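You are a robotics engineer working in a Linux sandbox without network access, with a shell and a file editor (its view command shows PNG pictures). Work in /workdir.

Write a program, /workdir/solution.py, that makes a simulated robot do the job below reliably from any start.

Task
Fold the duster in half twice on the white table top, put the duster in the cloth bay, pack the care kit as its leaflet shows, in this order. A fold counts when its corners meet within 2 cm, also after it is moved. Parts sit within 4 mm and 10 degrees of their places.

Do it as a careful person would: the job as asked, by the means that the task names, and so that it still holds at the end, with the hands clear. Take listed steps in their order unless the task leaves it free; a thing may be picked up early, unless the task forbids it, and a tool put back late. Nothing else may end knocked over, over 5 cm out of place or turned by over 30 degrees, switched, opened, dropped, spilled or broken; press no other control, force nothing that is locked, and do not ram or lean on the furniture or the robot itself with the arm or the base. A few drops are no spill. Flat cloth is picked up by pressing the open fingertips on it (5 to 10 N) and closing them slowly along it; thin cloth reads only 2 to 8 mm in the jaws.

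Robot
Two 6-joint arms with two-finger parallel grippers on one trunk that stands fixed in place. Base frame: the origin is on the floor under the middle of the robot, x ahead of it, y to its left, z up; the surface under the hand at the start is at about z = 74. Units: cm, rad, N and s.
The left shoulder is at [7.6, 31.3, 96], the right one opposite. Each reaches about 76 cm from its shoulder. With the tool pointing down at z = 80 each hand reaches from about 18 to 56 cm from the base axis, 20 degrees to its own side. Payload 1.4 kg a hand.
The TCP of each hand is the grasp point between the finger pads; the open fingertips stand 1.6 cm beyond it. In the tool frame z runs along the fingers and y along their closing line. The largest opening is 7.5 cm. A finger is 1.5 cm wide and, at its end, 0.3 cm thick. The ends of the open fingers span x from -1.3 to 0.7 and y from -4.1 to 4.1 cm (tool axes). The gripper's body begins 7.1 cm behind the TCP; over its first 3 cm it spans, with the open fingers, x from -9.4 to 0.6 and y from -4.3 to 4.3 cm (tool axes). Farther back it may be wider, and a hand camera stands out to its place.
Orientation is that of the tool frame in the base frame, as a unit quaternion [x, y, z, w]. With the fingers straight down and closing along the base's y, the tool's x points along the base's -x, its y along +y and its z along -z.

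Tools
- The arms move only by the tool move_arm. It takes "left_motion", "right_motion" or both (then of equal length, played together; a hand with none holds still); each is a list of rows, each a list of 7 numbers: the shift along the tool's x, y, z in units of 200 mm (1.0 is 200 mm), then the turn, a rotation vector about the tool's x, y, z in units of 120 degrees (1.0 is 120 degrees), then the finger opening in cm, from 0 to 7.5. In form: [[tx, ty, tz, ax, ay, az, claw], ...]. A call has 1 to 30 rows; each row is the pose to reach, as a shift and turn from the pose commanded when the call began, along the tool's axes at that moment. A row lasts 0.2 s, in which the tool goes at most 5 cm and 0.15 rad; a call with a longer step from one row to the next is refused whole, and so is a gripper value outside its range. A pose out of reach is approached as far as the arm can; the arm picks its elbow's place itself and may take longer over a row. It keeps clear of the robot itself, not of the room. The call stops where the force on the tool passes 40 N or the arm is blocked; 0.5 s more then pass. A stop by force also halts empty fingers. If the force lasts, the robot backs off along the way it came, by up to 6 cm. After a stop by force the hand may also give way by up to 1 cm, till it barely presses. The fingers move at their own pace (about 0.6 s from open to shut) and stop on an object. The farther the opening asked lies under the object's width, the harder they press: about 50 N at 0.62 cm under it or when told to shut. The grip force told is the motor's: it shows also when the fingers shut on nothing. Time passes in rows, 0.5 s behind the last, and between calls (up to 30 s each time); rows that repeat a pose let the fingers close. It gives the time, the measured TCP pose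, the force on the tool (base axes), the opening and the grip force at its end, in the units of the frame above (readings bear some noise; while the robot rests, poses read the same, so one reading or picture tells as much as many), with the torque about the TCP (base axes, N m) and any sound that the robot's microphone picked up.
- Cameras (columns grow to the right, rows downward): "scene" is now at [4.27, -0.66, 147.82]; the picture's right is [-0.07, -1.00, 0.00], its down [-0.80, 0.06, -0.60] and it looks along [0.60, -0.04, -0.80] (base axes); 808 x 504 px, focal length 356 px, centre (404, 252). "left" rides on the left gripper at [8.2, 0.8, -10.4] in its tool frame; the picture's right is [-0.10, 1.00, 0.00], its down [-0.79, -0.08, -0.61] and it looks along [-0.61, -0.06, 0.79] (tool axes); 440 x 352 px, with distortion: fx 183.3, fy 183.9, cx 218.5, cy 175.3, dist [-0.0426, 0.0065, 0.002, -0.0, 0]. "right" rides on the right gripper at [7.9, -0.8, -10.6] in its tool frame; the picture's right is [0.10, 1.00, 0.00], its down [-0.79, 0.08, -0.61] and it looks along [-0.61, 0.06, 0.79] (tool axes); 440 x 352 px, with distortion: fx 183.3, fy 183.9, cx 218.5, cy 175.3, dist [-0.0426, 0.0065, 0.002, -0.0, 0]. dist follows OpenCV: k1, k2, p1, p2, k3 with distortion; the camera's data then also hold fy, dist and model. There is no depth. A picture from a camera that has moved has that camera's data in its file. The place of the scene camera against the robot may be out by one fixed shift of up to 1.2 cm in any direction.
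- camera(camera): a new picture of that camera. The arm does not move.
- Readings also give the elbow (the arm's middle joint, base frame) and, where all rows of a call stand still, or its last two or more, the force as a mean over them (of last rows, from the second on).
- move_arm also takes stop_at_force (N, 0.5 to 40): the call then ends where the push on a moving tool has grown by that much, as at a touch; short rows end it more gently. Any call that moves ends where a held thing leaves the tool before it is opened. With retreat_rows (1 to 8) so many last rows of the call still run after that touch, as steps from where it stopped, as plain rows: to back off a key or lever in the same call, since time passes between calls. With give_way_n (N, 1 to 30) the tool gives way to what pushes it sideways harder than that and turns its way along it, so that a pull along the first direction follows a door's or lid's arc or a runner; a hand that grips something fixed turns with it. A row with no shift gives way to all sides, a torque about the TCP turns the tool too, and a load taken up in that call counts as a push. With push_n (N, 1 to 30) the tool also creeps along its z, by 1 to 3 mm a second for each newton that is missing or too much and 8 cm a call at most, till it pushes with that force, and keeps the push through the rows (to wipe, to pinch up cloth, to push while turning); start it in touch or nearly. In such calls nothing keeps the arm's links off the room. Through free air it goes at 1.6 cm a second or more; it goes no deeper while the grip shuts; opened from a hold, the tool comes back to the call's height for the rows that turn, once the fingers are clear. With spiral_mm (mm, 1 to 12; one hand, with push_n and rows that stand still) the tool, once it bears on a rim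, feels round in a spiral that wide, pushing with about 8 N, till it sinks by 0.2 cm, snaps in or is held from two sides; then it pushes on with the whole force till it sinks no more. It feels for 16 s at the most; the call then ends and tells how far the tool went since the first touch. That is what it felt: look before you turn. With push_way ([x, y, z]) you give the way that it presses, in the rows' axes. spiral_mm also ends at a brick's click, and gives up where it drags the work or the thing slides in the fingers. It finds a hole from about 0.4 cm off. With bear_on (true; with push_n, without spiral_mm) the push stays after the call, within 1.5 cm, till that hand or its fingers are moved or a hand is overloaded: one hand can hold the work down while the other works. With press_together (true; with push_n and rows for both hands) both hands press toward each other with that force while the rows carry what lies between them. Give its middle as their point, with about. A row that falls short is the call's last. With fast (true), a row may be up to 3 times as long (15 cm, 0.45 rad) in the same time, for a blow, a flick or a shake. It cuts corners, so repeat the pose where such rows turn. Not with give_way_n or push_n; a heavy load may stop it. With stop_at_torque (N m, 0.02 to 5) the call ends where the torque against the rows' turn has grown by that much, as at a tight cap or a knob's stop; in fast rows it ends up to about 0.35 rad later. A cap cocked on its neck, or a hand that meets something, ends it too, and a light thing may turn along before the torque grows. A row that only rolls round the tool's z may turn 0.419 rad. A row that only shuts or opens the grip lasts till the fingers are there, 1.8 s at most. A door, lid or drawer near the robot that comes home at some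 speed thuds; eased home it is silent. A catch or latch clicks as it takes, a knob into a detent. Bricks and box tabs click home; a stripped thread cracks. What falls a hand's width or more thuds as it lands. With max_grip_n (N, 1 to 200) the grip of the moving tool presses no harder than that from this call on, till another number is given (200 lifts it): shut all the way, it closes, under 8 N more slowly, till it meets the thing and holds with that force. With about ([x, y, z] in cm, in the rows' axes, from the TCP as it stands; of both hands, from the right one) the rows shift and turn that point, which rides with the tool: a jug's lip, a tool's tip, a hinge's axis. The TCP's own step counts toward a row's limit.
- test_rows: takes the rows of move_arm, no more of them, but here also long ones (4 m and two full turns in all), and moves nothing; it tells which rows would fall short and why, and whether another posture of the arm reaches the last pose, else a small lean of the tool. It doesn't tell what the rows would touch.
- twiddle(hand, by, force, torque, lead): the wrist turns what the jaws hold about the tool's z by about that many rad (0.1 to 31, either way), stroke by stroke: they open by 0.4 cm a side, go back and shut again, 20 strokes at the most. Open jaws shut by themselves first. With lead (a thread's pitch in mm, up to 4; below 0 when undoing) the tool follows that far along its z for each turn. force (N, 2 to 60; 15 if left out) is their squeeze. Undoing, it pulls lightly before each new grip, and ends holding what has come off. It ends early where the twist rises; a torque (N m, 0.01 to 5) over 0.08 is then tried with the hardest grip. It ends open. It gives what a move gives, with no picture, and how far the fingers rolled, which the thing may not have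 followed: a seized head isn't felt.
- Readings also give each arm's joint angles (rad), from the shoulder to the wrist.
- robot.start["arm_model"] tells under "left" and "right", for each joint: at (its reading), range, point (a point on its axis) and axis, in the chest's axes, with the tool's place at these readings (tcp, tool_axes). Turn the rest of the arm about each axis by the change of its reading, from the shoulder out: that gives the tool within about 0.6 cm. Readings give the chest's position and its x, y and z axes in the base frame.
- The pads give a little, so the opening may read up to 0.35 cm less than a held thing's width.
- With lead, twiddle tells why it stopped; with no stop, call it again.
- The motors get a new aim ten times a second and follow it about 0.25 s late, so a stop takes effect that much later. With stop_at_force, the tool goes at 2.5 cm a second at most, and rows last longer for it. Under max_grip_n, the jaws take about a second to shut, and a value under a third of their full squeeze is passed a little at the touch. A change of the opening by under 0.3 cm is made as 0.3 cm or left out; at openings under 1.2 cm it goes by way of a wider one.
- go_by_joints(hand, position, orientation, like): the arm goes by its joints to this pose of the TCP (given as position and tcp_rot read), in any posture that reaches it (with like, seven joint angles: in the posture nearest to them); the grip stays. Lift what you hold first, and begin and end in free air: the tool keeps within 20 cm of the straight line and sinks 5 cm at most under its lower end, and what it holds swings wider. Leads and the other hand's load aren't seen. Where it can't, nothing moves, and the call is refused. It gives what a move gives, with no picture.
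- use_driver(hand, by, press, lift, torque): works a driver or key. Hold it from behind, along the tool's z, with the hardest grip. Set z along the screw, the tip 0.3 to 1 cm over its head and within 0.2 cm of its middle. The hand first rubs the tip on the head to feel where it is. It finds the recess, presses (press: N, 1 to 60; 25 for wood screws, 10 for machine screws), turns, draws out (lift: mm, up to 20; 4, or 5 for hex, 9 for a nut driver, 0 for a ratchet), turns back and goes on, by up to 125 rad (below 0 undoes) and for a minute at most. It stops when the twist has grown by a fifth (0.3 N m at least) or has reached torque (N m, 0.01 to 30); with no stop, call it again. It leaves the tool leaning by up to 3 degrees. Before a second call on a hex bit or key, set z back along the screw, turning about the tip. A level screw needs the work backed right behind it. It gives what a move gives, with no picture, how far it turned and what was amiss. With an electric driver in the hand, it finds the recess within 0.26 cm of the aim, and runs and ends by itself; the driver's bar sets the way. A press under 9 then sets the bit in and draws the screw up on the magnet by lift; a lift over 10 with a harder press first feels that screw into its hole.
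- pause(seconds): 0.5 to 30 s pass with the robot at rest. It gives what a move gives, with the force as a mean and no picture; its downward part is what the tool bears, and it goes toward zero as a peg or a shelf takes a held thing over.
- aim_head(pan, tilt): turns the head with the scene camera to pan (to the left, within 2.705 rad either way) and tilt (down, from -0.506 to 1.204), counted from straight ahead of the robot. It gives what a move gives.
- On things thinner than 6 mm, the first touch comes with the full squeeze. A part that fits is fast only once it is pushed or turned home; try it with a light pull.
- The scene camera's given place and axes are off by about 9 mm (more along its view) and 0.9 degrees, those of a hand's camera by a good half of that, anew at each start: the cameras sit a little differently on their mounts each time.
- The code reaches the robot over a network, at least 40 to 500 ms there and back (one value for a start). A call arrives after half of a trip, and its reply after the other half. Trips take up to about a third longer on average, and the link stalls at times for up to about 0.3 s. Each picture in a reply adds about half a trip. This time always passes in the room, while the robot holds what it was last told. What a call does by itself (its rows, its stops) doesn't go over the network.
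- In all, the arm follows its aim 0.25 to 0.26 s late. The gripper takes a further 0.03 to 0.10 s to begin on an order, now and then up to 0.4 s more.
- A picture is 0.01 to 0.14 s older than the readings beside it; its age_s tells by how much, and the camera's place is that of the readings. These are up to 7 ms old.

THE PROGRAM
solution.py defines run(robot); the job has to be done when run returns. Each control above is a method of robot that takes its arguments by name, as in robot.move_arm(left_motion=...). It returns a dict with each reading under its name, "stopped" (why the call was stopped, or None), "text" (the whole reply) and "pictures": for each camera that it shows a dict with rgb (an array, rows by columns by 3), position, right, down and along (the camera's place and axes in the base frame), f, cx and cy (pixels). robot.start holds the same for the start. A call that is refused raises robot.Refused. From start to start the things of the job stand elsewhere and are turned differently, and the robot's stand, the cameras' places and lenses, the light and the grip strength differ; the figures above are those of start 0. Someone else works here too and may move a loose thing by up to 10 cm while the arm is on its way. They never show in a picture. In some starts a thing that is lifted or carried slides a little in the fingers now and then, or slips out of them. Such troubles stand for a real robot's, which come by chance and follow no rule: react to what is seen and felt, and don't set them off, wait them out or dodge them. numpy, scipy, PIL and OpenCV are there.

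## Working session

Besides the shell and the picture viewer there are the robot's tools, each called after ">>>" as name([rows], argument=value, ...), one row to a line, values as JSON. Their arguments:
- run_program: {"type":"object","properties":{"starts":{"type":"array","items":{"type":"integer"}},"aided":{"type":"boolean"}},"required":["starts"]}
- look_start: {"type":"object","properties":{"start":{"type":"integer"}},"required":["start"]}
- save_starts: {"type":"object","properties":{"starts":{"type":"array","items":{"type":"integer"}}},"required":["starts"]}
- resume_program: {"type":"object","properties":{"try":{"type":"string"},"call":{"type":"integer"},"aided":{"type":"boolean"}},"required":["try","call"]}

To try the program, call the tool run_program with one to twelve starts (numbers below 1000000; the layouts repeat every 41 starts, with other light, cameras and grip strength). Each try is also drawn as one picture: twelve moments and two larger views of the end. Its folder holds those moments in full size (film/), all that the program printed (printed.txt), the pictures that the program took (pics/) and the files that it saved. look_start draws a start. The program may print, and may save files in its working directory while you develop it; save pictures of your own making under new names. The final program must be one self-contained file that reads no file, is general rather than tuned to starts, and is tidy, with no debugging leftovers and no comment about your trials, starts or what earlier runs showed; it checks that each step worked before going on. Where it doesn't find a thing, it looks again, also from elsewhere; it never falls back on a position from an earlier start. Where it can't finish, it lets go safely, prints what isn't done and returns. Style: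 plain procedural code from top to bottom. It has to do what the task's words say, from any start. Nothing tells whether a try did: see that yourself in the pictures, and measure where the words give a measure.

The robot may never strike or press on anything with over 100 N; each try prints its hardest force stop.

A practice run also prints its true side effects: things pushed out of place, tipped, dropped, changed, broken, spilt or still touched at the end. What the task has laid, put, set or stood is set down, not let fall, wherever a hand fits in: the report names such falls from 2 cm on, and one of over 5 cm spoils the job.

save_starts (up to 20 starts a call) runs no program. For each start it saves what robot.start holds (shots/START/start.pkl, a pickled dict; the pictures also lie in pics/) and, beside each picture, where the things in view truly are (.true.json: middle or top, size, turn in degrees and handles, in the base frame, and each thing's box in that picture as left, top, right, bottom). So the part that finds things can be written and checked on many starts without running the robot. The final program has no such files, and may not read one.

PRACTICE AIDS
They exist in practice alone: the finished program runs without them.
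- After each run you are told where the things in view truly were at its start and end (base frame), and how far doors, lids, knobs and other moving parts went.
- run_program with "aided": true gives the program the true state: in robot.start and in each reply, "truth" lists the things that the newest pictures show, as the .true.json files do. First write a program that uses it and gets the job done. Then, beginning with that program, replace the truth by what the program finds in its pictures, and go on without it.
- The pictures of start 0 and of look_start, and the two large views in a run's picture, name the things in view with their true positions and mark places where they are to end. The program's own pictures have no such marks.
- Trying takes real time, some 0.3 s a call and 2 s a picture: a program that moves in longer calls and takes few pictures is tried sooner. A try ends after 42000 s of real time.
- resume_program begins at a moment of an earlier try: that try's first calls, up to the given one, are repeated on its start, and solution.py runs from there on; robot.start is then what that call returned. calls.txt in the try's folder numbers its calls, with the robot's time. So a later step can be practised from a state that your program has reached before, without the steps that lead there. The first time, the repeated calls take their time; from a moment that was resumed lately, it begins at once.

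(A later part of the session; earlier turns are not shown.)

```bash
cd /workdir/dev; cat a_core.py
```

```text
"""Folds the duster twice, puts it in the cloth bay and packs the care kit."""
import math
import re

import cv2
import numpy as np
from scipy.optimize import linear_sum_assignment
from scipy.spatial import cKDTree
from scipy.spatial.transform import Rotation

# Lengths are in cm and angles in rad. Poses are (position, axes) in the base frame, corrected by the calibration.
TABLE_Z = 74.0
OPEN = 7.5
UP = np.array([0.0, 0.0, 1.0])
SIDE = {"left": 1.0, "right": -1.0}
TIP = np.array([0.0, 0.0, 1.6])
FINGERS_DOWN = np.diag([-1.0, 1.0, -1.0])

# The arms' build: a yaw joint on a column, three pitch joints, a side joint and a roll joint.
# The columns stand on a plate, given by its front left top corner.
BASE = {"left": np.array([6.0, 30.0, 96.0]), "right": np.array([6.0, -30.0, 96.0])}
PLATE = np.array([16.3, 46.0, 86.0])
WRIST_IN_TOOL = np.array([-4.4, 0.0, -16.64])
UPPER, FORE, WRIST_LINK, SHOULDER_OUT, FORE_BEND = 26.4, 25.22, 7.39, 2.0, 0.2404
LOW = np.array([-2.58, -1.53, 0.55, -1.535, -1.535, -2.059])
HIGH = np.array([2.58, 2.05, 3.054, 1.535, 1.535, 2.059])

S = {}


class Failed(Exception):
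    """A step could not be done."""


# ---------------------------------------------------------------- geometry

def rot(v):
    return cv2.Rodrigues(np.array(v, float))[0]


def rotvec(m):
    return Rotation.from_matrix(m).as_rotvec()


def norm(v):
    return float(np.linalg.norm(v))


def unit(v):
    v = np.asarray(v, float)
    return v / (np.linalg.norm(v, axis=-1, keepdims=True) + 1e-12)


def wrap(angle, period=2 * math.pi):
    return (angle + period / 2) % period - period / 2


def at(xy, z):
    return np.array([xy[0], xy[1], z], float)


def heading(angle):
    return np.array([math.cos(angle), math.sin(angle)])


def angle_of(v):
    return math.atan2(v[1], v[0])


def left_of(v):
    return np.array([-v[1], v[0]])


def chain(a, b):
    return a[0] + a[1] @ b[0], a[1] @ b[1]


def inverse(a):
    return -a[1].T @ a[0], a[1].T


def raised(pose, height):
    return pose[0] + UP * height, pose[1]


def turned(pose, angle):
    return pose[0], pose[1] @ rot([0, 0, angle])


def nudged(pose, change):
    return pose[0] + change[:3], rot(change[3:6]) @ pose[1]


def robust_fit(errors, x, spread, scales):
    """Finds the x near zero (within about spread) that makes most of the errors small; scales narrow down."""
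    x, spread = np.array(x, float), np.asarray(spread, float)
    for scale in scales:
        error = errors(x)
        slope = np.stack([(errors(x + 1e-5 * step) - error) / 1e-5 for step in np.eye(len(x))], 1)
        change = np.zeros(len(x))
        for _ in range(6):
            weighted = slope.T / (scale ** 2 + (error + slope @ change) ** 2)
            change = -np.linalg.solve(weighted @ slope + np.diag(spread ** -2), weighted @ error + x / spread ** 2)
        x += change
    return x


# ---------------------------------------------------------------- the arms' kinematics

def tool(yaw=0.0, pitch=0.0, roll=0.0):
    """Fingers down, then leaning towards the heading yaw by pitch; they close across that heading."""
    return rot([0, 0, yaw]) @ rot([0, -pitch, 0]) @ rot([roll, 0, 0]) @ FINGERS_DOWN


def bearing(hand, p):
    return angle_of(np.asarray(p, float)[:2] - BASE[hand][:2])


def wrist_axes(angles):
    return rot([0, angles[0] - math.pi, 0]) @ rot([angles[1], 0, 0]) @ FINGERS_DOWN @ rot([0, 0, angles[2]])


def wrist_angles(hand, p, R):
    local = rot([0, 0, -bearing(hand, p + R @ WRIST_IN_TOOL)]) @ R
    z = local[:, 2]
    link = unit([z[0], 0, z[2]])
    x = np.array([link[2], 0, -link[0]])
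    return np.array([math.atan2(link[0], link[2]) % (2 * math.pi), math.asin(np.clip(z[1], -1, 1)),
                     math.atan2(np.cross(x, local[:, 0]) @ z, x @ local[:, 0])])


def wrist_pose(hand, p, angles):
    local = wrist_axes(angles)
    across = -(local @ WRIST_IN_TOOL)[1] / max(norm((p - BASE[hand])[:2]), 1e-6)
    return rot([0, 0, bearing(hand, p) - math.asin(np.clip(across, -1, 1))]) @ local


def joints_for(hand, p, R):
    w = p + R @ WRIST_IN_TOOL - BASE[hand]
    aim, side, roll = wrist_angles(hand, p, R)
    out = norm(w[:2]) - WRIST_LINK * math.sin(aim) - SHOULDER_OUT
    high = w[2] - WRIST_LINK * math.cos(aim)
    bend = math.acos(np.clip((out ** 2 + high ** 2 - UPPER ** 2 - FORE ** 2) / (2 * UPPER * FORE), -1, 1))
    shoulder = math.atan2(out, high) - math.atan2(FORE * math.sin(bend), UPPER + FORE * math.cos(bend))
    elbow = bend + FORE_BEND
    return np.array([angle_of(w), shoulder, elbow, wrap(aim - shoulder - elbow), side, roll])


def pose_for(hand, q):
    links = ((UPPER, q[1]), (FORE, q[1] + q[2] - FORE_BEND), (WRIST_LINK, q[1] + q[2] + q[3]))
    wrist = [SHOULDER_OUT + sum(size * math.sin(a) for size, a in links), 0,
             sum(size * math.cos(a) for size, a in links)]
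    turn = rot([0, 0, q[0]])
    R = turn @ wrist_axes([q[1] + q[2] + q[3], q[4], q[5]])
    return BASE[hand] + turn @ wrist - R @ WRIST_IN_TOOL, R


def true_pose(hand, read):
    """Where the tool really is when the motors read this pose."""
    fix = S["fix"][hand]
    return chain(chain(fix["base"], pose_for(hand, joints_for(hand, *read) + fix["joints"])), fix["tool"])


def motor_joints(hand, p, R):
    fix = S["fix"][hand]
    return joints_for(hand, *chain(chain(inverse(fix["base"]), (p, R)), inverse(fix["tool"]))) - fix["joints"]


def margin(hand, p, R, joints=slice(6)):
    """How far the nearest joint is from its limit at this pose; below zero it is out of reach."""
    q = motor_joints(hand, p, R)
    return float(np.minimum(q - LOW, HIGH - q)[joints].min())


# ---------------------------------------------------------------- moving

def note(reply):
    S["last"] = reply
    for hand in SIDE:
        S["read"][hand] = (np.array(reply[hand + "_position"], float),
                           Rotation.from_quat(reply[hand + "_tcp_rot"]).as_matrix())
        S["pose"][hand] = true_pose(hand, S["read"][hand])
    return reply


def resync(*hands):
    """Takes the pose that a hand has reached as the one commanded."""
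    for hand in hands:
        S["sent"][hand], S["aim"][hand] = S["read"][hand], S["pose"][hand]


def other_hand(hand):
    return "left" if hand == "right" else "right"


def gap(hand):
    return S["last"][hand + "_finger_gap"]


def row_of(step, opening):
    return [float(v) for v in (*step[0] / 20, *rotvec(step[1]) / math.radians(120), opening)]


def play(frames, **options):
    """Runs rows given as {hand: (position, axes, opening)}; tells whether all of them ran in full."""
    frames = rows_through(frames, 14.0 if options.get("fast") else 4.6)
    for first in range(0, len(frames), 30):
        chunk = frames[first:first + 30]
        motions, sent = {}, {}
        for hand in chunk[0]:
            motions[hand + "_motion"] = []
            for p, R, opening in (frame[hand] for frame in chunk):
                sent[hand] = pose_for(hand, motor_joints(hand, p, R))
                motions[hand + "_motion"].append(row_of(chain(inverse(S["sent"][hand]), sent[hand]), opening))
        reply = note(S["robot"].move_arm(**motions, **options))
        whole = not reply["stopped"] and "hand out of reach" not in reply["text"]
        for hand, (p, R, opening) in chunk[-1].items():
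            S["grip"][hand], S["sent"][hand], S["aim"][hand] = opening, sent[hand], (p, R)
            if not whole or "push_n" in options or norm(p - S["pose"][hand][0]) > 6:
                resync(hand)
        if not whole:
            print("   PLAY", reply["stopped"], [l for l in reply["text"].split("\n") if "out of reach" in l])  # DEV
            return False
    return True


def rows_through(frames, step=4.6):
    """Fills in rows between frames so that no hand passes the limits of a row."""
    last = {hand: S["aim"][hand] for hand in frames[0]}
    rows = []
    for frame in frames:
        turns = {hand: rotvec(last[hand][1].T @ frame[hand][1]) for hand in frame}
        count = max(1, *(math.ceil(max(norm(frame[hand][0] - last[hand][0]) / step, norm(turns[hand]) / 0.135))
                         for hand in frame))
        for share in np.arange(1, count + 1) / count:
            rows.append({hand: (last[hand][0] + (p - last[hand][0]) * share,
                                last[hand][1] @ rot(turns[hand] * share), opening)
                         for hand, (p, _, opening) in frame.items()})
        last = {hand: frame[hand][:2] for hand in frame}
    return rows


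def reachable_pose(hand, p, angles):
    """The pose with these wrist angles, the fingers leaning outwards as much as the reach needs."""
    for lean in np.arange(0, 1.5, 0.015):
        R = wrist_pose(hand, p, angles - [lean, 0, 0])
        if margin(hand, p, R, slice(1, 4)) > 0.04:
            return R
    return wrist_pose(hand, p, angles)


def frames_along(ways, step=4.0):
    """Frames that take each hand through its list of (position, axes); the hands pass their way points together."""
    last = {hand: (S["aim"][hand][0], wrist_angles(hand, *S["aim"][hand])) for hand in ways}
    frames = []
    for goals in zip(*ways.values()):
        goals = {hand: (p, wrist_angles(hand, p, R)) for hand, (p, R) in zip(ways, goals)}
        count = max(1, *(math.ceil(max(norm(p - last[hand][0]) / step, np.abs(a - last[hand][1]).max() / 0.115))
                         for hand, (p, a) in goals.items()))
        for share in np.arange(1, count + 1) / count:
            frame = {}
            for hand, (p, angles) in goals.items():
                p0, angles0 = last[hand]
                between = p0 + (p - p0) * share
                frame[hand] = (between, reachable_pose(hand, between, angles0 + (angles - angles0) * share),
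                               S["grip"][hand])
            frames.append(frame)
        last = goals
    return frames


def travel(ways, step=4.0, **options):
    return play(frames_along(ways, step), **options)


def accepted(ways):
    """Asks the robot whether the hands could take their ways, from the second pose on, without meeting the robot itself."""
    motions = {hand + "_motion": [row_of(chain(inverse(S["sent"][hand]), pose_for(hand, motor_joints(hand, *pose))),
                                         S["grip"][hand]) for pose in way] for hand, way in ways.items()}
    for rows in motions.values():
        for before, row in zip(rows, rows[1:]):
            if math.dist(before[3:6], row[3:6]) > 1.5:
                row[3:6] = (row[3:6] - 3 * unit(row[3:6])).tolist()
    short = " ".join(re.findall(r"fall short: row ([\d, ]+)", S["robot"].test_rows(**motions)["text"]))
    return all(row == "1" for row in re.findall(r"\d+", short))


def has_room(hand, pose, spare=0.7):
    """Whether the hand keeps clear of the robot's own body at this pose, with some room to spare."""
    p, R = pose
    if p[0] > 33 or p[2] > 98 and abs(p[1]) > 50:
        return True
    half_rolled = turned((p + [10, 0, 8], R), -0.6 * wrist_angles(hand, p, R)[2])
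    return accepted({hand: [half_rolled, (p + [6, 0, 6], R), (p + [0, 0, 3], R), (p - [spare, 0, 0], R)]})


def with_room(hand, pose):
    """The same pose, moved as far ahead as it takes to clear the robot's own body."""
    return next(moved for moved in ((pose[0] + [ahead, 0, 0], pose[1]) for ahead in range(0, 32, 2))
                if has_room(hand, moved))


def straight(hand, p, R=None, step=3.0, rest=0, **options):
    """Moves in a straight line without changing the lean for the sake of reach."""
    frame = {hand: (np.asarray(p, float), S["aim"][hand][1] if R is None else R, S["grip"][hand])}
    return play(rows_through([frame], step) + [frame] * rest, **options)


def set_grip(hands, openings, **options):
    return play([{hand: (*S["aim"][hand], opening) for hand in hands} for opening in openings], **options)


def park(*hands):
    """Lifts the hands and takes them to the sides, out of the scene camera's way."""
    ways = {}
    for hand in hands:
        p, R = S["aim"][hand]
        rest = (np.array([22.0, 52.0 * SIDE[hand], 100.0]), tool(0.9 * SIDE[hand], 0.1))
        if norm(p - rest[0]) > 3:
            up = with_room(hand, (at(p, max(p[2], 94.0)), R))
            ways[hand] = [up, (np.array([max(up[0][0], 30.0), up[0][1], up[0][2]]), R) if abs(p[1]) < 44 else up, rest]
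    if ways and not travel(ways):
        for hand, way in ways.items():
            if not travel({hand: [(S["aim"][hand][0] + [6, 0, 3], S["aim"][hand][1]), way[-1]]}):
                regain_posture(hand, way[-1])


def regain_posture(hand, pose):
    """Takes an arm that is stuck, as with its elbow bent the wrong way, to this pose by its joints."""
    q = motor_joints(hand, *pose)
    p, R = pose_for(hand, q)
    try:
        note(S["robot"].go_by_joints(hand=hand, position=p.tolist(), like=np.insert(q, 2, 0.0).tolist(),
                                     orientation=Rotation.from_matrix(R).as_quat().tolist()))
    except S["robot"].Refused as refusal:
        print("The arm cannot be moved by its joints:", refusal)
    resync(hand)


# ---------------------------------------------------------------- cameras

def camera_of(shot):
    axes = np.array([shot["right"], shot["down"], shot["along"]], float).T
    return {"pose": (np.array(shot["position"], float), Rotation.from_matrix(axes).as_matrix()),
            "f": np.array([shot["f"], shot.get("fy", shot["f"])], float),
            "c": np.array([shot["cx"], shot["cy"]], float),
            "dist": np.array(shot.get("dist", np.zeros(5)), float), "rgb": np.asarray(shot["rgb"], np.uint8)}


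def raw_picture(name):
    reply = S["robot"].camera(camera=name)
    S["truth"] = {t["name"]: t for t in reply.get("truth", [])}  # DEV
    return dict(camera_of(reply["pictures"][name]), name=name, gap=gap(name) if name in SIDE else None)


def calibrated(cam):
    """The same picture with the camera's true pose; of a hand's camera also with the tool's pose at that moment."""
    fix = S["fix"][cam["name"]]
    if cam["name"] == "scene":
        return dict(cam, pose=nudged(cam["pose"], fix))
    held_at = true_pose(cam["name"], chain(cam["pose"], inverse(fix["told mount"])))
    return dict(cam, pose=chain(held_at, fix["mount"]), tool=held_at)


def picture(name):
    return calibrated(raw_picture(name))


def distort(xy, k):
    x, y = xy[..., 0], xy[..., 1]
    r2 = np.minimum(x * x + y * y, 3.5)
    radial = 1 + r2 * (k[0] + r2 * (k[1] + r2 * k[4]))
    return np.stack([x * radial + 2 * k[2] * x * y + k[3] * (r2 + 2 * x * x),
                     y * radial + k[2] * (r2 + 2 * y * y) + 2 * k[3] * x * y], -1)


def project(cam, points):
    q = (np.asarray(points, float) - cam["pose"][0]) @ cam["pose"][1]
    return distort(q[..., :2] / np.maximum(q[..., 2:], 0.01), cam["dist"]) * cam["f"] + cam["c"]


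def sights(cam, pixels):
    """The unit rays through these pixels in the camera's own axes."""
    seen = (np.asarray(pixels, float) - cam["c"]) / cam["f"]
    xy = seen.copy()
    for _ in range(8):
        xy += seen - distort(xy, cam["dist"])
    return unit(np.concatenate([xy, np.ones_like(xy[..., :1])], -1))


def on_plane(cam, pixels, z):
    p, R = cam["pose"]
    rays = sights(cam, pixels) @ R.T
    return p + rays * ((z - p[2]) / np.minimum(rays[..., 2], -1e-3))[..., None]


def sample(image, pixels, outside=None):
    """The image's values at these pixels; beyond its border outside, or else the border's."""
    pixels = np.clip(pixels, -1e4, 1e4).astype(np.float32)
    flat = pixels.reshape(-1, 2)
    padded = np.zeros((-(-len(flat) // 256) * 256, 2), np.float32)
    padded[:len(flat)] = flat
    border = cv2.BORDER_REPLICATE if outside is None else cv2.BORDER_CONSTANT
    values = cv2.remap(image, padded.reshape(-1, 256, 2), None, cv2.INTER_LINEAR, borderMode=border,
                       borderValue=[outside or 0] * 4)
    return values.reshape(-1, *image.shape[2:])[:len(flat)].reshape(pixels.shape[:-1] + image.shape[2:])
```

```bash
cd /workdir/dev; sed -n 1,480p e_cloth.py
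```

```text
# ---------------------------------------------------------------- seeing the duster

CLOTH = 28.8
CLOTH_Z = TABLE_Z + 0.15
SPACING = 0.25


def cloth_mask(view, pale=False):
    """Which pixels show the orange duster. Seen at a flat angle it is pale; against the caddy's card it must not be."""
    view = leaving_out(view, [placed(PARTS[name]["edges"][0], pose) for name, pose in S["parts"].items()])
    caddy = np.vstack([placed(CADDY["edges"][0] * [1, 1, up], S["caddy"]) for up in (0, 1)])
    off_caddy = leaving_out(view, [caddy])["free"] > 0
    red, yellow, _ = np.moveaxis(cv2.GaussianBlur(view["tones"], (0, 0), 0.6), -1, 0)
    core = (red > 0.26) & (red < 0.72) & (yellow > np.where(off_caddy, 0.3 if pale else 0.52, 0.6))
    core = cv2.dilate(cv2.morphologyEx(np.uint8(core), cv2.MORPH_OPEN, np.ones((2, 2))), np.ones((5, 5)))
    return core * (red + yellow > np.where(off_caddy, 0.45 if pale else 0.55, 0.9)) * view["free"]


def cloth_outline(view, middle, reach, z=CLOTH_Z):
    """The duster's outline on the level z within reach of middle, anticlockwise in even steps; or None."""
    steps = np.arange(-reach, reach, 0.125)
    places = np.stack(np.broadcast_arrays(middle[0] + steps, middle[1] + steps[:, None], z), -1)
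    on_table = (np.abs(places[..., :2] - S["table"]) < TABLE_HALF + 2).all(-1)
    covered = sample(np.float32(cloth_mask(view)), project(view, places), 0) * on_table
    contours = cv2.findContours(np.uint8(cv2.GaussianBlur(covered, (0, 0), 1.0) > 0.45), cv2.RETR_EXTERNAL,
                                cv2.CHAIN_APPROX_NONE)[0]
    largest = max(contours, key=cv2.contourArea, default=None)
    if largest is None or cv2.contourArea(largest) < 12 * 64:
        return None
    points = places[largest[:, 0, 1], largest[:, 0, 0], :2]
    points = points if cv2.contourArea(largest, oriented=True) > 0 else points[::-1]
    points = sum(np.roll(points, shift, 0) for shift in (-1, 0, 1)) / 3
    way = np.append(0, np.cumsum(np.linalg.norm(np.diff(points, axis=0), axis=1)))
    return np.stack([np.interp(np.arange(0, way[-1], SPACING), way, column) for column in points.T], 1)


def area_of(outline):
    return cv2.contourArea(np.float32(outline))


def see_cloth(tag=""):
    """The duster's outline from the head; if it does not show there, from the hands that are free."""
    view = look("scene")
    outline = cloth_outline(view, S["zone"] + [14, 0], 45)
    top(tag, view, outline)  # DEV
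    for hand in SIDE:
        if outline is None and not any(map(has_cloth, SIDE)):
            views = overviews(at(S["zone"] + [8, 20 * SIDE[hand]], TABLE_Z), hand)
            outlines = [cloth_outline(view, S["zone"] + [14, 0], 45) for view in views]
            outline = max((one for one in outlines if one is not None), key=area_of, default=None)
    if outline is None:
        raise Failed("the duster is not to be found")
    return outline


def line_of(points):
    """The line through these points: a point on it, its direction, and their mean distance from it."""
    _, sizes, axes = np.linalg.svd(points - points.mean(0), full_matrices=False)
    return points.mean(0), axes[0] * np.sign(axes[0] @ (points[-1] - points[0])), sizes[1] / math.sqrt(len(points))


def leg_of(outline, corner, way, first, last):
    """The outline between two distances from a corner, anticlockwise (way 1) or clockwise."""
    return outline[(corner["index"] + int(way) * np.arange(round(first / SPACING), round(last / SPACING))) % len(outline)]


def corner_at(outline, index, first, last):
    """The corner at this point of the outline, judged by its legs between two distances from there: its tip, the way
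    into the cloth, and a flaw below 1 if it is square. Legs that begin farther off pass over a dog-ear."""
    corner = {"index": index, "tip": outline[index], "legs": last}
    (a, along_a, rough_a), (b, along_b, rough_b) = (line_of(leg_of(outline, corner, way, first, last)) for way in (1, -1))
    angle = wrap(angle_of(along_b) - angle_of(along_a))
    corner["inward"] = heading(angle_of(along_a) + angle % (2 * math.pi) / 2)
    if not 0.6 < angle < 2.5:
        return dict(corner, flaw=9.0)
    crossing = a + along_a * np.linalg.solve(np.column_stack([along_a, -along_b]), b - a)[0]
    blunt = max(0.0, norm(crossing - corner["tip"]) - first + 0.55)
    flaw = norm([(angle - math.pi / 2) / 0.5, max(rough_a, rough_b) / 0.25, blunt / 0.9, 0.6 * (first > 1)])
    return dict(corner, tip=corner["tip"] + (crossing - corner["tip"]) * (flaw < 1) * (1.0 if first > 1 else 0.5), flaw=flaw)


def corners_of(outline):
    """The corners at all points where the outline sticks out."""
    ahead, behind = np.roll(outline, -8, 0) - outline, outline - np.roll(outline, 8, 0)
    bend = np.arctan2(behind[:, 0] * ahead[:, 1] - behind[:, 1] * ahead[:, 0], (ahead * behind).sum(1))
    sharpest = np.max([np.roll(bend, shift) for shift in range(-7, 8)], 0)
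    return [min(corner_at(outline, i, 0.75, 4.75), corner_at(outline, i, 2.75, 7.0), key=lambda corner: corner["flaw"])
            for i in np.nonzero((bend == sharpest) & (bend > 0.6))[0]]


def corner_in(view, corner, reach, z=CLOTH_Z):
    """Fits a right angle to the duster in a close picture, within reach of this corner. Gives it, or None."""
    legs = corner.get("legs", 4.75)
    steps = np.arange(-reach - legs - 1.5, reach + legs + 1.5, 0.1)
    pixels = project(view, np.stack(np.broadcast_arrays(corner["tip"][0] + steps, corner["tip"][1] + steps[:, None], z), -1))
    free = sample(view["free"], pixels, 0)
    inside = cv2.GaussianBlur((2 * sample(np.float32(cloth_mask(view, True)), pixels, 0) - 1) * free, (0, 0), 2.0)
    shifts, best = grid((-reach, -reach), (reach, reach), 0.1), (0.55, None)
    lengths, depths = np.repeat(np.linspace(0.18, 0.95, 13) * legs, 6), np.tile(np.linspace(-0.75, 0.75, 6), 13)
    for turn in np.linspace(-8, 8, 13) / legs ** 2:
        a, b = (heading(angle_of(corner["inward"]) + turn + side * math.pi / 4) for side in (1, -1))
        probes = np.vstack([np.outer(lengths, a) + np.outer(depths, b), np.outer(lengths, b) + np.outer(depths, a)])
        scores = (sample(inside, (shifts[:, None] + probes - steps[0]) / 0.1) * np.tile(np.sign(depths), 2)).mean(1)
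        scores -= 0.02 * np.linalg.norm(shifts, axis=1) + 0.05 * abs(turn)
        if scores.max() > best[0]:
            shift = shifts[scores.argmax()]
            blunt = sample(inside, (shift + np.array([[0.45, 0.45], [0.8, 0.4], [0.4, 0.8]]) @ [a, b] - steps[0]) / 0.1).mean() < 0
            best = (scores.max(), dict(corner, tip=corner["tip"] + shift, inward=unit(a + b), blunt=blunt, fit=scores.max()))
    found = best[1] or corner  # DEV
    keep(view, view["name"] + "_corner", [at(found["tip"] + 3 * k * heading(angle_of(found["inward"]) + s * math.pi / 4), z) for k in (0, 1) for s in (1, -1)])  # DEV
    print("corner", view["name"], "%.2f" % best[0], corner["tip"], found["tip"] - corner["tip"], "%.2f" % wrap(angle_of(found["inward"]) - angle_of(corner["inward"])), near_corner(found["tip"]), "BLUNT" * int(found.get("blunt", 0)))  # DEV
    return best[1]


def rectangle_of(outline):
    """The rectangle round an outline: its middle, its long side's heading (ahead or to the right), length and width."""
    middle, sizes, angle = cv2.minAreaRect(np.float32(outline))
    angle = wrap(math.radians(angle + 90 * (sizes[1] > sizes[0])) + math.pi / 4, math.pi) - math.pi / 4
    return np.array(middle), angle, max(sizes), min(sizes)


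def openness(outline):
    return area_of(outline) / CLOTH ** 2


# ---------------------------------------------------------------- holding the duster

# A scoop has one fingertip on the table this far outside an edge, and the other on the cloth this far inside it.
OUTSIDE, DEEP = 1.2, 4.0
# The hands scoop an edge this far in from its corners, and pinch a corner this far from its tip.
INSET, OFF_TIP = 1.5, 2.7
# Held by a hem, the duster hangs this long. One layer reads less than TWO_LAYERS between the fingers.
HANGS, TWO_LAYERS = 25.8, 0.26
# Laying an end down, the fingers trail by this angle and stop this far short of its place.
TRAIL, HELD = 0.65, 2.3
# The hands keep an edge taut by drawing this much apart.
TAUT = 0.6


class LostHold(Exception):
    """The duster is not in the fingers as it should be."""


def has_cloth(hand):
    return S["grip"][hand] < 0.5 and gap(hand) > max(0.07, S["grip"][hand] + 0.03)


def tip_of(hand):
    return placed(TIP, S["pose"][hand])


def between_hands():
    return (tip_of("left") - tip_of("right"))[:2]


def holding(hand, spot, height, R, towards=None):
    """The pose with the fingertips at this height over spot, leaning outwards as far as the reach needs."""
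    tip = at(spot, S["felt table"][hand] + height)
    axis = at(left_of(heading(bearing(hand, spot)) if towards is None else towards), 0)
    for lean in np.arange(0, 1.2, 0.025):
        leant = rot(-lean * axis) @ R
        if margin(hand, tip - leant @ TIP, leant, slice(1, 4)) > 0.1:
            break
    return tip - leant @ TIP, leant


def pitch_for(span):
    """How far two hands that face each other lean apart, with their fingertips this far from each other."""
    return max(0.22, 1.12 - 0.045 * span)


def facing(end, ahead, span, stations):
    """The ways of both hands, facing each other across a line that runs ahead to end, through stations: how far
    short of that end, how high, and how much the fingers trail."""
    along = left_of(ahead)
    return {hand: [holding(hand, end + side * span / 2 * along - short * ahead, height,
                           rot(at(along * sum(trail), 0)) @ tool(angle_of(-side * along), pitch_for(span)), ahead)
                   for short, height, *trail in stations] for hand, side in SIDE.items()}


def abreast(stations, span):
    """The same over the zone, through stations (how far from its near end, how high)."""
    return facing(S["zone"], heading(0), span, [(-x, height) for x, height in stations])


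def in_caddy_frame(spots):
    return (spots - S["caddy"][0][:2]) @ S["caddy"][1][:2, :2]


def level_at(spot):
    """How high over the table the duster rests at this spot."""
    x, y = in_caddy_frame(spot)
    if abs(x) > CADDY_HALF[0] or abs(y) > CADDY_HALF[1]:
        return 0.0
    return FLOOR_Z if x > BAY_X - BAY_HALF else FOAM_Z


def cloth_obstacles():
    """What a hand has to keep off when it reaches for the duster, which may lie on the caddy or in its bay."""
    things = obstacles(("duster", "caddy", "bay"))
    pieces = [(-11, 0, 6.35, 11, FOAM_Z - 0.6)] + [(BAY_X + 10.8 * x, 10.8 * y, 0.5 + 10.5 * abs(y), 0.5 + 10.5 * abs(x), RIM_Z)
                                                   for x, y in ((1, 0), (-1, 0), (0, 1), (0, -1))]
    for k, (x, y, half_x, half_y, height) in enumerate(pieces):
        things[k] = (chain(S["caddy"], (np.array([x, y, 0]), np.eye(3))), np.array([half_x, half_y, height]), False)
    return things


def pinching(hand, spot, yaws, pitch):
    """The first pose with both fingertips on spot, closing across one of yaws and clear of everything; or None."""
    things = cloth_obstacles()
    for yaw in yaws:
        for lean in sorted(pitch + np.arange(-0.7, 0.6, 0.1), key=lambda lean: abs(lean - pitch - 0.01)):
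            R = tool(yaw, lean)
            pose = (at(spot, TABLE_Z + level_at(spot) + 0.7 * abs(math.sin(lean))) - R @ TIP, R)
            if -0.55 < lean < 0.75 and min(margin(hand, *raised(pose, up)) for up in (0, 5)) > 0.08 and \
                    clearance(placed(hand_points(5.5), raised(pose, 0.3)), things) > 0.6 and has_room(hand, pose):
                return pose
    return None


def hold_at(hand, spot, yaws, pitch, opening=DEEP + OUTSIDE, corner=None, still=(0, 0)):
    """A plan for a pinch, or None if the hand cannot get there. The hand's camera will aim it by the corner. The
    finger on the side that still points to keeps its place while they close."""
    pose = pinching(hand, spot, yaws, pitch)
    return pose and {"pose": pose, "spot": spot, "yaws": np.array(yaws), "pitch": pitch, "opening": opening,
                     "corner": corner, "still": np.array(still)}


def corner_hold(hand, corner, way, pitch, inset, depth, outside=OUTSIDE):
    """The plan for pinching the edge that leaves a corner anticlockwise (way 1) or clockwise: inset along that edge,
    with one fingertip at this depth inside it and the other one outside."""
    along, inward = (heading(angle_of(corner["inward"]) + side * way * math.pi / 4) for side in (-1, 1))
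    return hold_at(hand, corner["tip"] + along * inset + inward * (depth - outside) / 2,
                   angle_of(along) + np.array([0, 0.25, -0.25]), pitch, depth + outside, corner, inward * (outside > 0))


def fit_together(holds):
    """Whether both hands can take their holds, and the poses a little higher, without meeting each other."""
    if not all(holds.values()):
        return False
    poses = {hand: holds[hand]["pose"] for hand in SIDE}
    clouds = [placed(hand_points(5.5), pose) for pose in poses.values()]
    nearer = 0.5 * unit(poses["right"][0] - poses["left"][0]) - [0, 1.2, 0]
    places = {hand: [poses[hand][0] + nearer * side * inward + UP * up
                     for inward, up in ((-6, 14), (1, 14), (1, 9), (1, 5), (1, 0.5))] for hand, side in SIDE.items()}
    ways = {hand: [(p, reachable_pose(hand, p, wrist_angles(hand, *poses[hand]))) for p in places[hand]] for hand in SIDE}
    return cKDTree(clouds[0]).query(clouds[1])[0].min() > 2.5 and accepted(ways)


def approach(goals):
    """Takes the empty hands over everything to these poses; one after the other if they meet on the way."""
    ways = {hand: way_over(hand, goal) for hand, goal in goals.items()}
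    if not travel({hand: way[:1] * (max(map(len, ways.values())) - len(way)) + way for hand, way in ways.items()}):
        withdraw([hand for hand in SIDE if not has_cloth(hand)])
        if not all(go_over(hand, goal) for hand, goal in sorted(goals.items(), key=lambda pair: -pair[1][0][0])):
            raise LostHold


def press(frames, force, **options):
    """Runs the rows with the fingertips pressed on what lies under them."""
    down = np.mean([R.T @ -UP for _, R, _ in frames[0].values()], 0)
    return play(frames, push_n=force, push_way=[float(v) for v in unit(down)], **options)


def give_of(hand, pose):
    """How far a pressed arm gives: outwards, and along its fingers."""
    return 0.018 * (pose[0] - BASE[hand])[:2] + 1.3 * pose[1][:2, 2]


def bear_evenly(poses, force):
    """Presses the open fingertips down at these poses and rolls the hands till both tips bear alike."""
    shifts = {hand: -give_of(hand, pose) for hand, pose in poses.items()}
    turns = {hand: at(0.025 * left_of(heading(bearing(hand, p))), 0) for hand, (p, R) in poses.items()}
    gains, levers = {hand: 0.02 for hand in poses}, {hand: 0.0 for hand in poses}
    for rows in (7, 3, 3, 3, 3, 3):
        press([{hand: (S["aim"][hand][0] + at(shifts[hand] * share, -0.04 * (k + 1)),
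                       rot(turns[hand] * share) @ S["aim"][hand][1], S["grip"][hand]) for hand in poses}
               for k, share in enumerate(np.linspace(0, 1, rows) if rows > 3 else np.ones(rows))], force)
        bearing_well = []
        for hand, pose in poses.items():
            axis = unit(np.cross(pose[1][:, 1], UP))
            twist, load = axis @ S["last"][hand + "_wrist_torque"], S["last"][hand + "_ft_force"][2]
            lever = np.clip(100 * twist / max(load, 3.0) / (S["grip"][hand] / 2), -1, 1)
            gains[hand] *= 0.55 if lever * levers[hand] < -0.1 else 1.0
            shifts[hand], turns[hand] = 0.5 * (placed(TIP, pose) - tip_of(hand))[:2], gains[hand] * lever * axis
            levers[hand] = lever
            bearing_well.append(abs(lever) < 0.45 and load > 0.7 * force)
            print("   bear", hand, "%.2f" % lever, load, -2 * shifts[hand])  # DEV
        if all(bearing_well):
            break
    for hand, pose in poses.items():
        S["felt table"][hand] = TABLE_Z + np.clip((tip_of(hand) - placed(TIP, pose))[2] - 0.1, -0.7, 0.7)


def pinch(holds, force):
    """Pinches up the cloth as planned and lifts it a little."""
    poses, openings = ({hand: hold[key] for hand, hold in holds.items()} for key in ("pose", "opening"))
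    if not play(rows_through([{hand: (*raised(pose, up), openings[hand]) for hand, pose in poses.items()}
                              for up in (3.0, 1.2, 0.8)], 3.0)):
        raise LostHold
    behind = {hand: np.clip(S["aim"][hand][0] - S["pose"][hand][0], -0.8, 0.8) for hand in poses}
    play([{hand: (p + behind[hand] * [1, 1, 0.5] + UP * 0.5, R, openings[hand]) for hand, (p, R) in poses.items()}] * 2)
    bear_evenly(poses, force)
    down = {hand: tip_of(hand) - placed(TIP, pose) for hand, pose in poses.items()}  # DEV
    for _ in range(3):
        openings = {hand: min(openings[hand], gap(hand)) * (gap(hand) > 0.5) for hand in poses}
        shares = [*np.linspace(0, 1, round(max(openings.values()) / 0.4) + 1), 1]
        if press([{hand: (S["aim"][hand][0] + at(holds[hand]["still"] * 0.5 * share * opening, -0.04 * (k + 1)),
                          S["aim"][hand][1], float(opening * (1 - share))) for hand, opening in openings.items()}
                  for k, share in enumerate(shares)], force):
            break
    S["grip"].update({hand: 0.0 for hand in poses})
    got = {hand: tip_of(hand) - placed(TIP, pose) for hand, pose in poses.items()}  # DEV
    play(rows_through([{hand: (*raised(S["aim"][hand], 4.0), 0.0) for hand in poses}] * 2, 2.0))
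    resync(*poses)
    if max(map(gap, poses)) > 0.5:
        set_grip(poses, [0.0] * 4)
    picture(list(poses)[0])  # DEV
    for hand in poses: print("   pinch", hand, placed(TIP, poses[hand])[:2], "open %.1f" % holds[hand]["opening"], "down", down[hand], "got", got[hand], "gap", gap(hand), near_corner3(tip_of(hand)))  # DEV


def aimed(hand, hold, layers, reach=2.5):
    """The same plan after a look with the hand's camera; None if the duster is no longer there, or its corner is
    not found where several layers are to be taken."""
    view, corner, spot = look(hand), hold["corner"], hold["spot"]
    z = CLOTH_Z + 0.1 * (layers - 1) + level_at(spot)
    seen = corner and corner_in(view, corner, reach, z)
    if seen is None:
        pixels = project(view, np.column_stack([grid(spot - 3.5, spot + 3.5, 0.5), np.full(225, z)]))
        covered = sample(np.float32(cloth_mask(view, True)), pixels, 0).sum()
        return hold if covered >= 0.15 * sample(view["free"], pixels, 0).sum() and layers == 1 else None
    turn = wrap(angle_of(seen["inward"]) - angle_of(corner["inward"]))
    R = rot([0, 0, turn])[:2, :2]
    return hold_at(hand, seen["tip"] + R @ (spot - corner["tip"]), hold["yaws"] + turn, hold["pitch"], hold["opening"],
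                   seen, R @ hold["still"])


def hovering(hold):
    """The pose over a hold from which the hand's camera also sees its corner."""
    p, R = hold["pose"]
    to_corner = hold["corner"]["tip"] - hold["spot"] if hold["corner"] else np.zeros(2)
    return p + at(unit(to_corner) * max(0.3 * norm(to_corner), norm(to_corner) - 2.5), 5.0), R


def take_up(holds, force=6, layers=1):
    """The hands go to their holds and pinch up the duster; one that gets nothing tries again, reaching farther in.
    Gives the holds taken."""
    S["grip"].update({hand: hold["opening"] for hand, hold in holds.items()})
    approach({hand: hovering(hold) for hand, hold in holds.items()})
    hands = list(holds)
    for _ in range(3):
        holds = dict(holds, **{hand: aimed(hand, holds[hand], layers) for hand in hands})
        if not all(holds.values()):
            break
        pinch({hand: holds[hand] for hand in hands}, force)
        hands = [hand for hand in holds if not has_cloth(hand)]
        if not hands:
            return holds
        for hand in hands:
            holds[hand] = dict(holds[hand], opening=min(OPEN, holds[hand]["opening"] + 0.8),
                               spot=holds[hand]["spot"] + 0.4 * holds[hand]["still"], still=0.5 * holds[hand]["still"])
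        play([{hand: (*hovering(holds[hand]), holds[hand]["opening"]) for hand in hands}] * 3)
    raise LostHold


def carry_cloth(ways, step=3.0):
    """Takes the hands that hold the duster along their ways. After a stop they go on if they still hold it."""
    frames = rows_through(frames_along(ways, step))
    for _ in range(4):
        if play(frames) or not all(map(has_cloth, ways)):
            break
        nearest = np.argmin([sum(norm(frame[hand][0] - S["pose"][hand][0]) for hand in ways) for frame in frames])
        frames = frames[min(nearest + 2, len(frames) - 1):]
    if not all(has_cloth(hand) and norm(way[-1][0] - S["pose"][hand][0]) < 8 for hand, way in ways.items()):
        raise LostHold


def let_go(*hands, wide=3.0):
    """Opens the fingers close over the table and lifts them off the cloth."""
    play([{hand: (*raised(S["aim"][hand], 0.05 * k), wide * min(k, 5) / 5) for hand in hands} for k in range(1, 7)])
    travel({hand: [raised(S["aim"][hand], 7.0)] for hand in hands}, step=2.5)


def withdraw(hands=tuple(SIDE)):
    """Takes the hands up and apart, then out of the head's view."""
    ways = {}
    for hand in hands:
        p, R = S["aim"][hand]
        if abs(p[1]) < 40:
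            away = p + [max(0.0, 28 - p[0]), 8 * SIDE[hand], 7 * (p[2] < 92)]
            ways[hand] = [(away, wrist_pose(hand, away, wrist_angles(hand, p, R)))]
    if ways:
        travel(ways)
    park(*hands)


def trailing_way(hand):
    """A way that lifts the duster off the table and draws it across the zone, so that its farthest corner trails."""
    side, here = SIDE[hand], tip_of(hand)[:2]
    first, last = S["zone"] + [7, -16 * side], S["zone"] + [12, 18 * side]
    way = [(here, 8 + 2 * level_at(here)), (0.6 * here + 0.4 * (S["zone"] + [12, 0]), 28), (first + [2, 6 * side], 39), (first, 39),
           (0.9 * first + 0.1 * last, 34), (0.1 * first + 0.9 * last, 4), (last, 2)]
    return [holding(hand, spot, height, tool(-0.7 * side, 0.3)) for spot, height in way]


def lay_aside():
    """After a mishap: lays down in the zone what a hand still holds, and takes the hands away."""
    resync(*SIDE)
    holders = [hand for hand in SIDE if has_cloth(hand)]
    high = any(tip_of(hand)[2] > TABLE_Z + 8 for hand in holders)
    if len(holders) == 2 and high:
        travel(abreast([(2, 20), (20, 2)], max(11.0, norm(between_hands()) - 1)))
    empty = [hand for hand in SIDE if hand not in holders]
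    S["grip"].update({hand: 3.0 for hand in empty})
    withdraw(empty)
    if len(holders) == 1 and high:
        travel({holders[0]: trailing_way(holders[0])})
    if holders:
        travel({hand: [raised(S["aim"][hand], min(0.0, TABLE_Z + level_at(tip_of(hand)[:2]) + 2 - tip_of(hand)[2]))]
                for hand in holders})
        let_go(*holders)
    withdraw()


# ---------------------------------------------------------------- spreading the duster

def hanging_stations(x):
    """Stations that lift the duster from where the hands hold it till it hangs free at x."""
    here = (tip_of("left") + tip_of("right"))[0] / 2 - S["zone"][0]
    return [(0.85 * here + 0.15 * x, 13), (0.4 * here + 0.6 * x, 25), (x, HANGS + 4)]


def lay_out(span, length=None):
    """Lifts the duster by both hands and lays it down going away from the robot, so that its lower end trails.
    If it is not known how long it hangs, the hands first draw it taut."""
    first, last = (max(21.0 - S["zone"][0], -7), (1.5, 1.6)) if length else (-4.0, (3, 2.2))
    carry_cloth(abreast(hanging_stations(first), span))
    while span - norm(between_hands()) < 1.2 and span < 40 and not length:
        span += 2.5
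        carry_cloth(abreast([(first, HANGS + 4)], span))
    if not length:
        span = norm(between_hands())
        length = HANGS - 6 * (span > 31)
    print("taut at", round(norm(between_hands()), 1), gap("left"), gap("right"))  # DEV
    # The lower end first only grazes the table, so that it trails and does not tuck under.
    graze = [(first, length + 0.8)] * 4 + [(5, length - 0.9), (9, length - 3)]
    carry_cloth(abreast(graze + [(length + last[0], last[1])], span), 2.0)
    S["trailing"] = S["zone"]


def edge_hold(hand, corner, way, pitch, top_only):
    """The plan for taking an edge at its corner. With both fingertips on the cloth it takes only the top layer."""
    return corner_hold(hand, corner, way, pitch, *((INSET + 0.6, 5.7, -0.5) if top_only else (INSET, DEEP)))


def by_edge(outline, corners):
    """Hangs the duster by the corners of an edge that faces the robot. If it lay open, it is then folded in half;
    else it is laid out again."""
    top_only, pitch = openness(outline) < 0.6, pitch_for(norm(corners["left"]["tip"] - corners["right"]["tip"]) - 2 * INSET)
    holds = {hand: edge_hold(hand, corner, SIDE[hand], pitch, top_only) for hand, corner in corners.items()}
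    if not fit_together(holds):
        return False
    top("edge", pts=[hold["spot"] for hold in holds.values()], outline=outline); print("EDGE", top_only)  # DEV
    if openness(outline) > 0.84: mark("edge%d" % _N[0])  # DEV
    seen = [hold["corner"] for hold in take_up(holds).values()]
    length, span = norm(seen[0]["tip"] - seen[1]["tip"]), norm(between_hands())
    whole = openness(outline) > 0.84 and length > CLOTH - 0.6 and not any(corner.get("blunt", True) for corner in seen)
    print("   edge %.2f span %.2f" % (length, span), whole, gap("left"), gap("right"))  # DEV
    if not (whole and max(map(gap, SIDE)) < TWO_LAYERS and first_fold(span + TAUT)):
        lay_out(span, HANGS - top_only)
        smooth_far_hem()
    return True


def smooth_far_hem():
    """Lets go of the hem by which the duster was laid out, and pats its corners flat."""
    held = (tip_of("left") + tip_of("right"))[:2] / 2
    slip_off(heading(0), min(5.0, S["table"][0] + 9 - held[0]))
```

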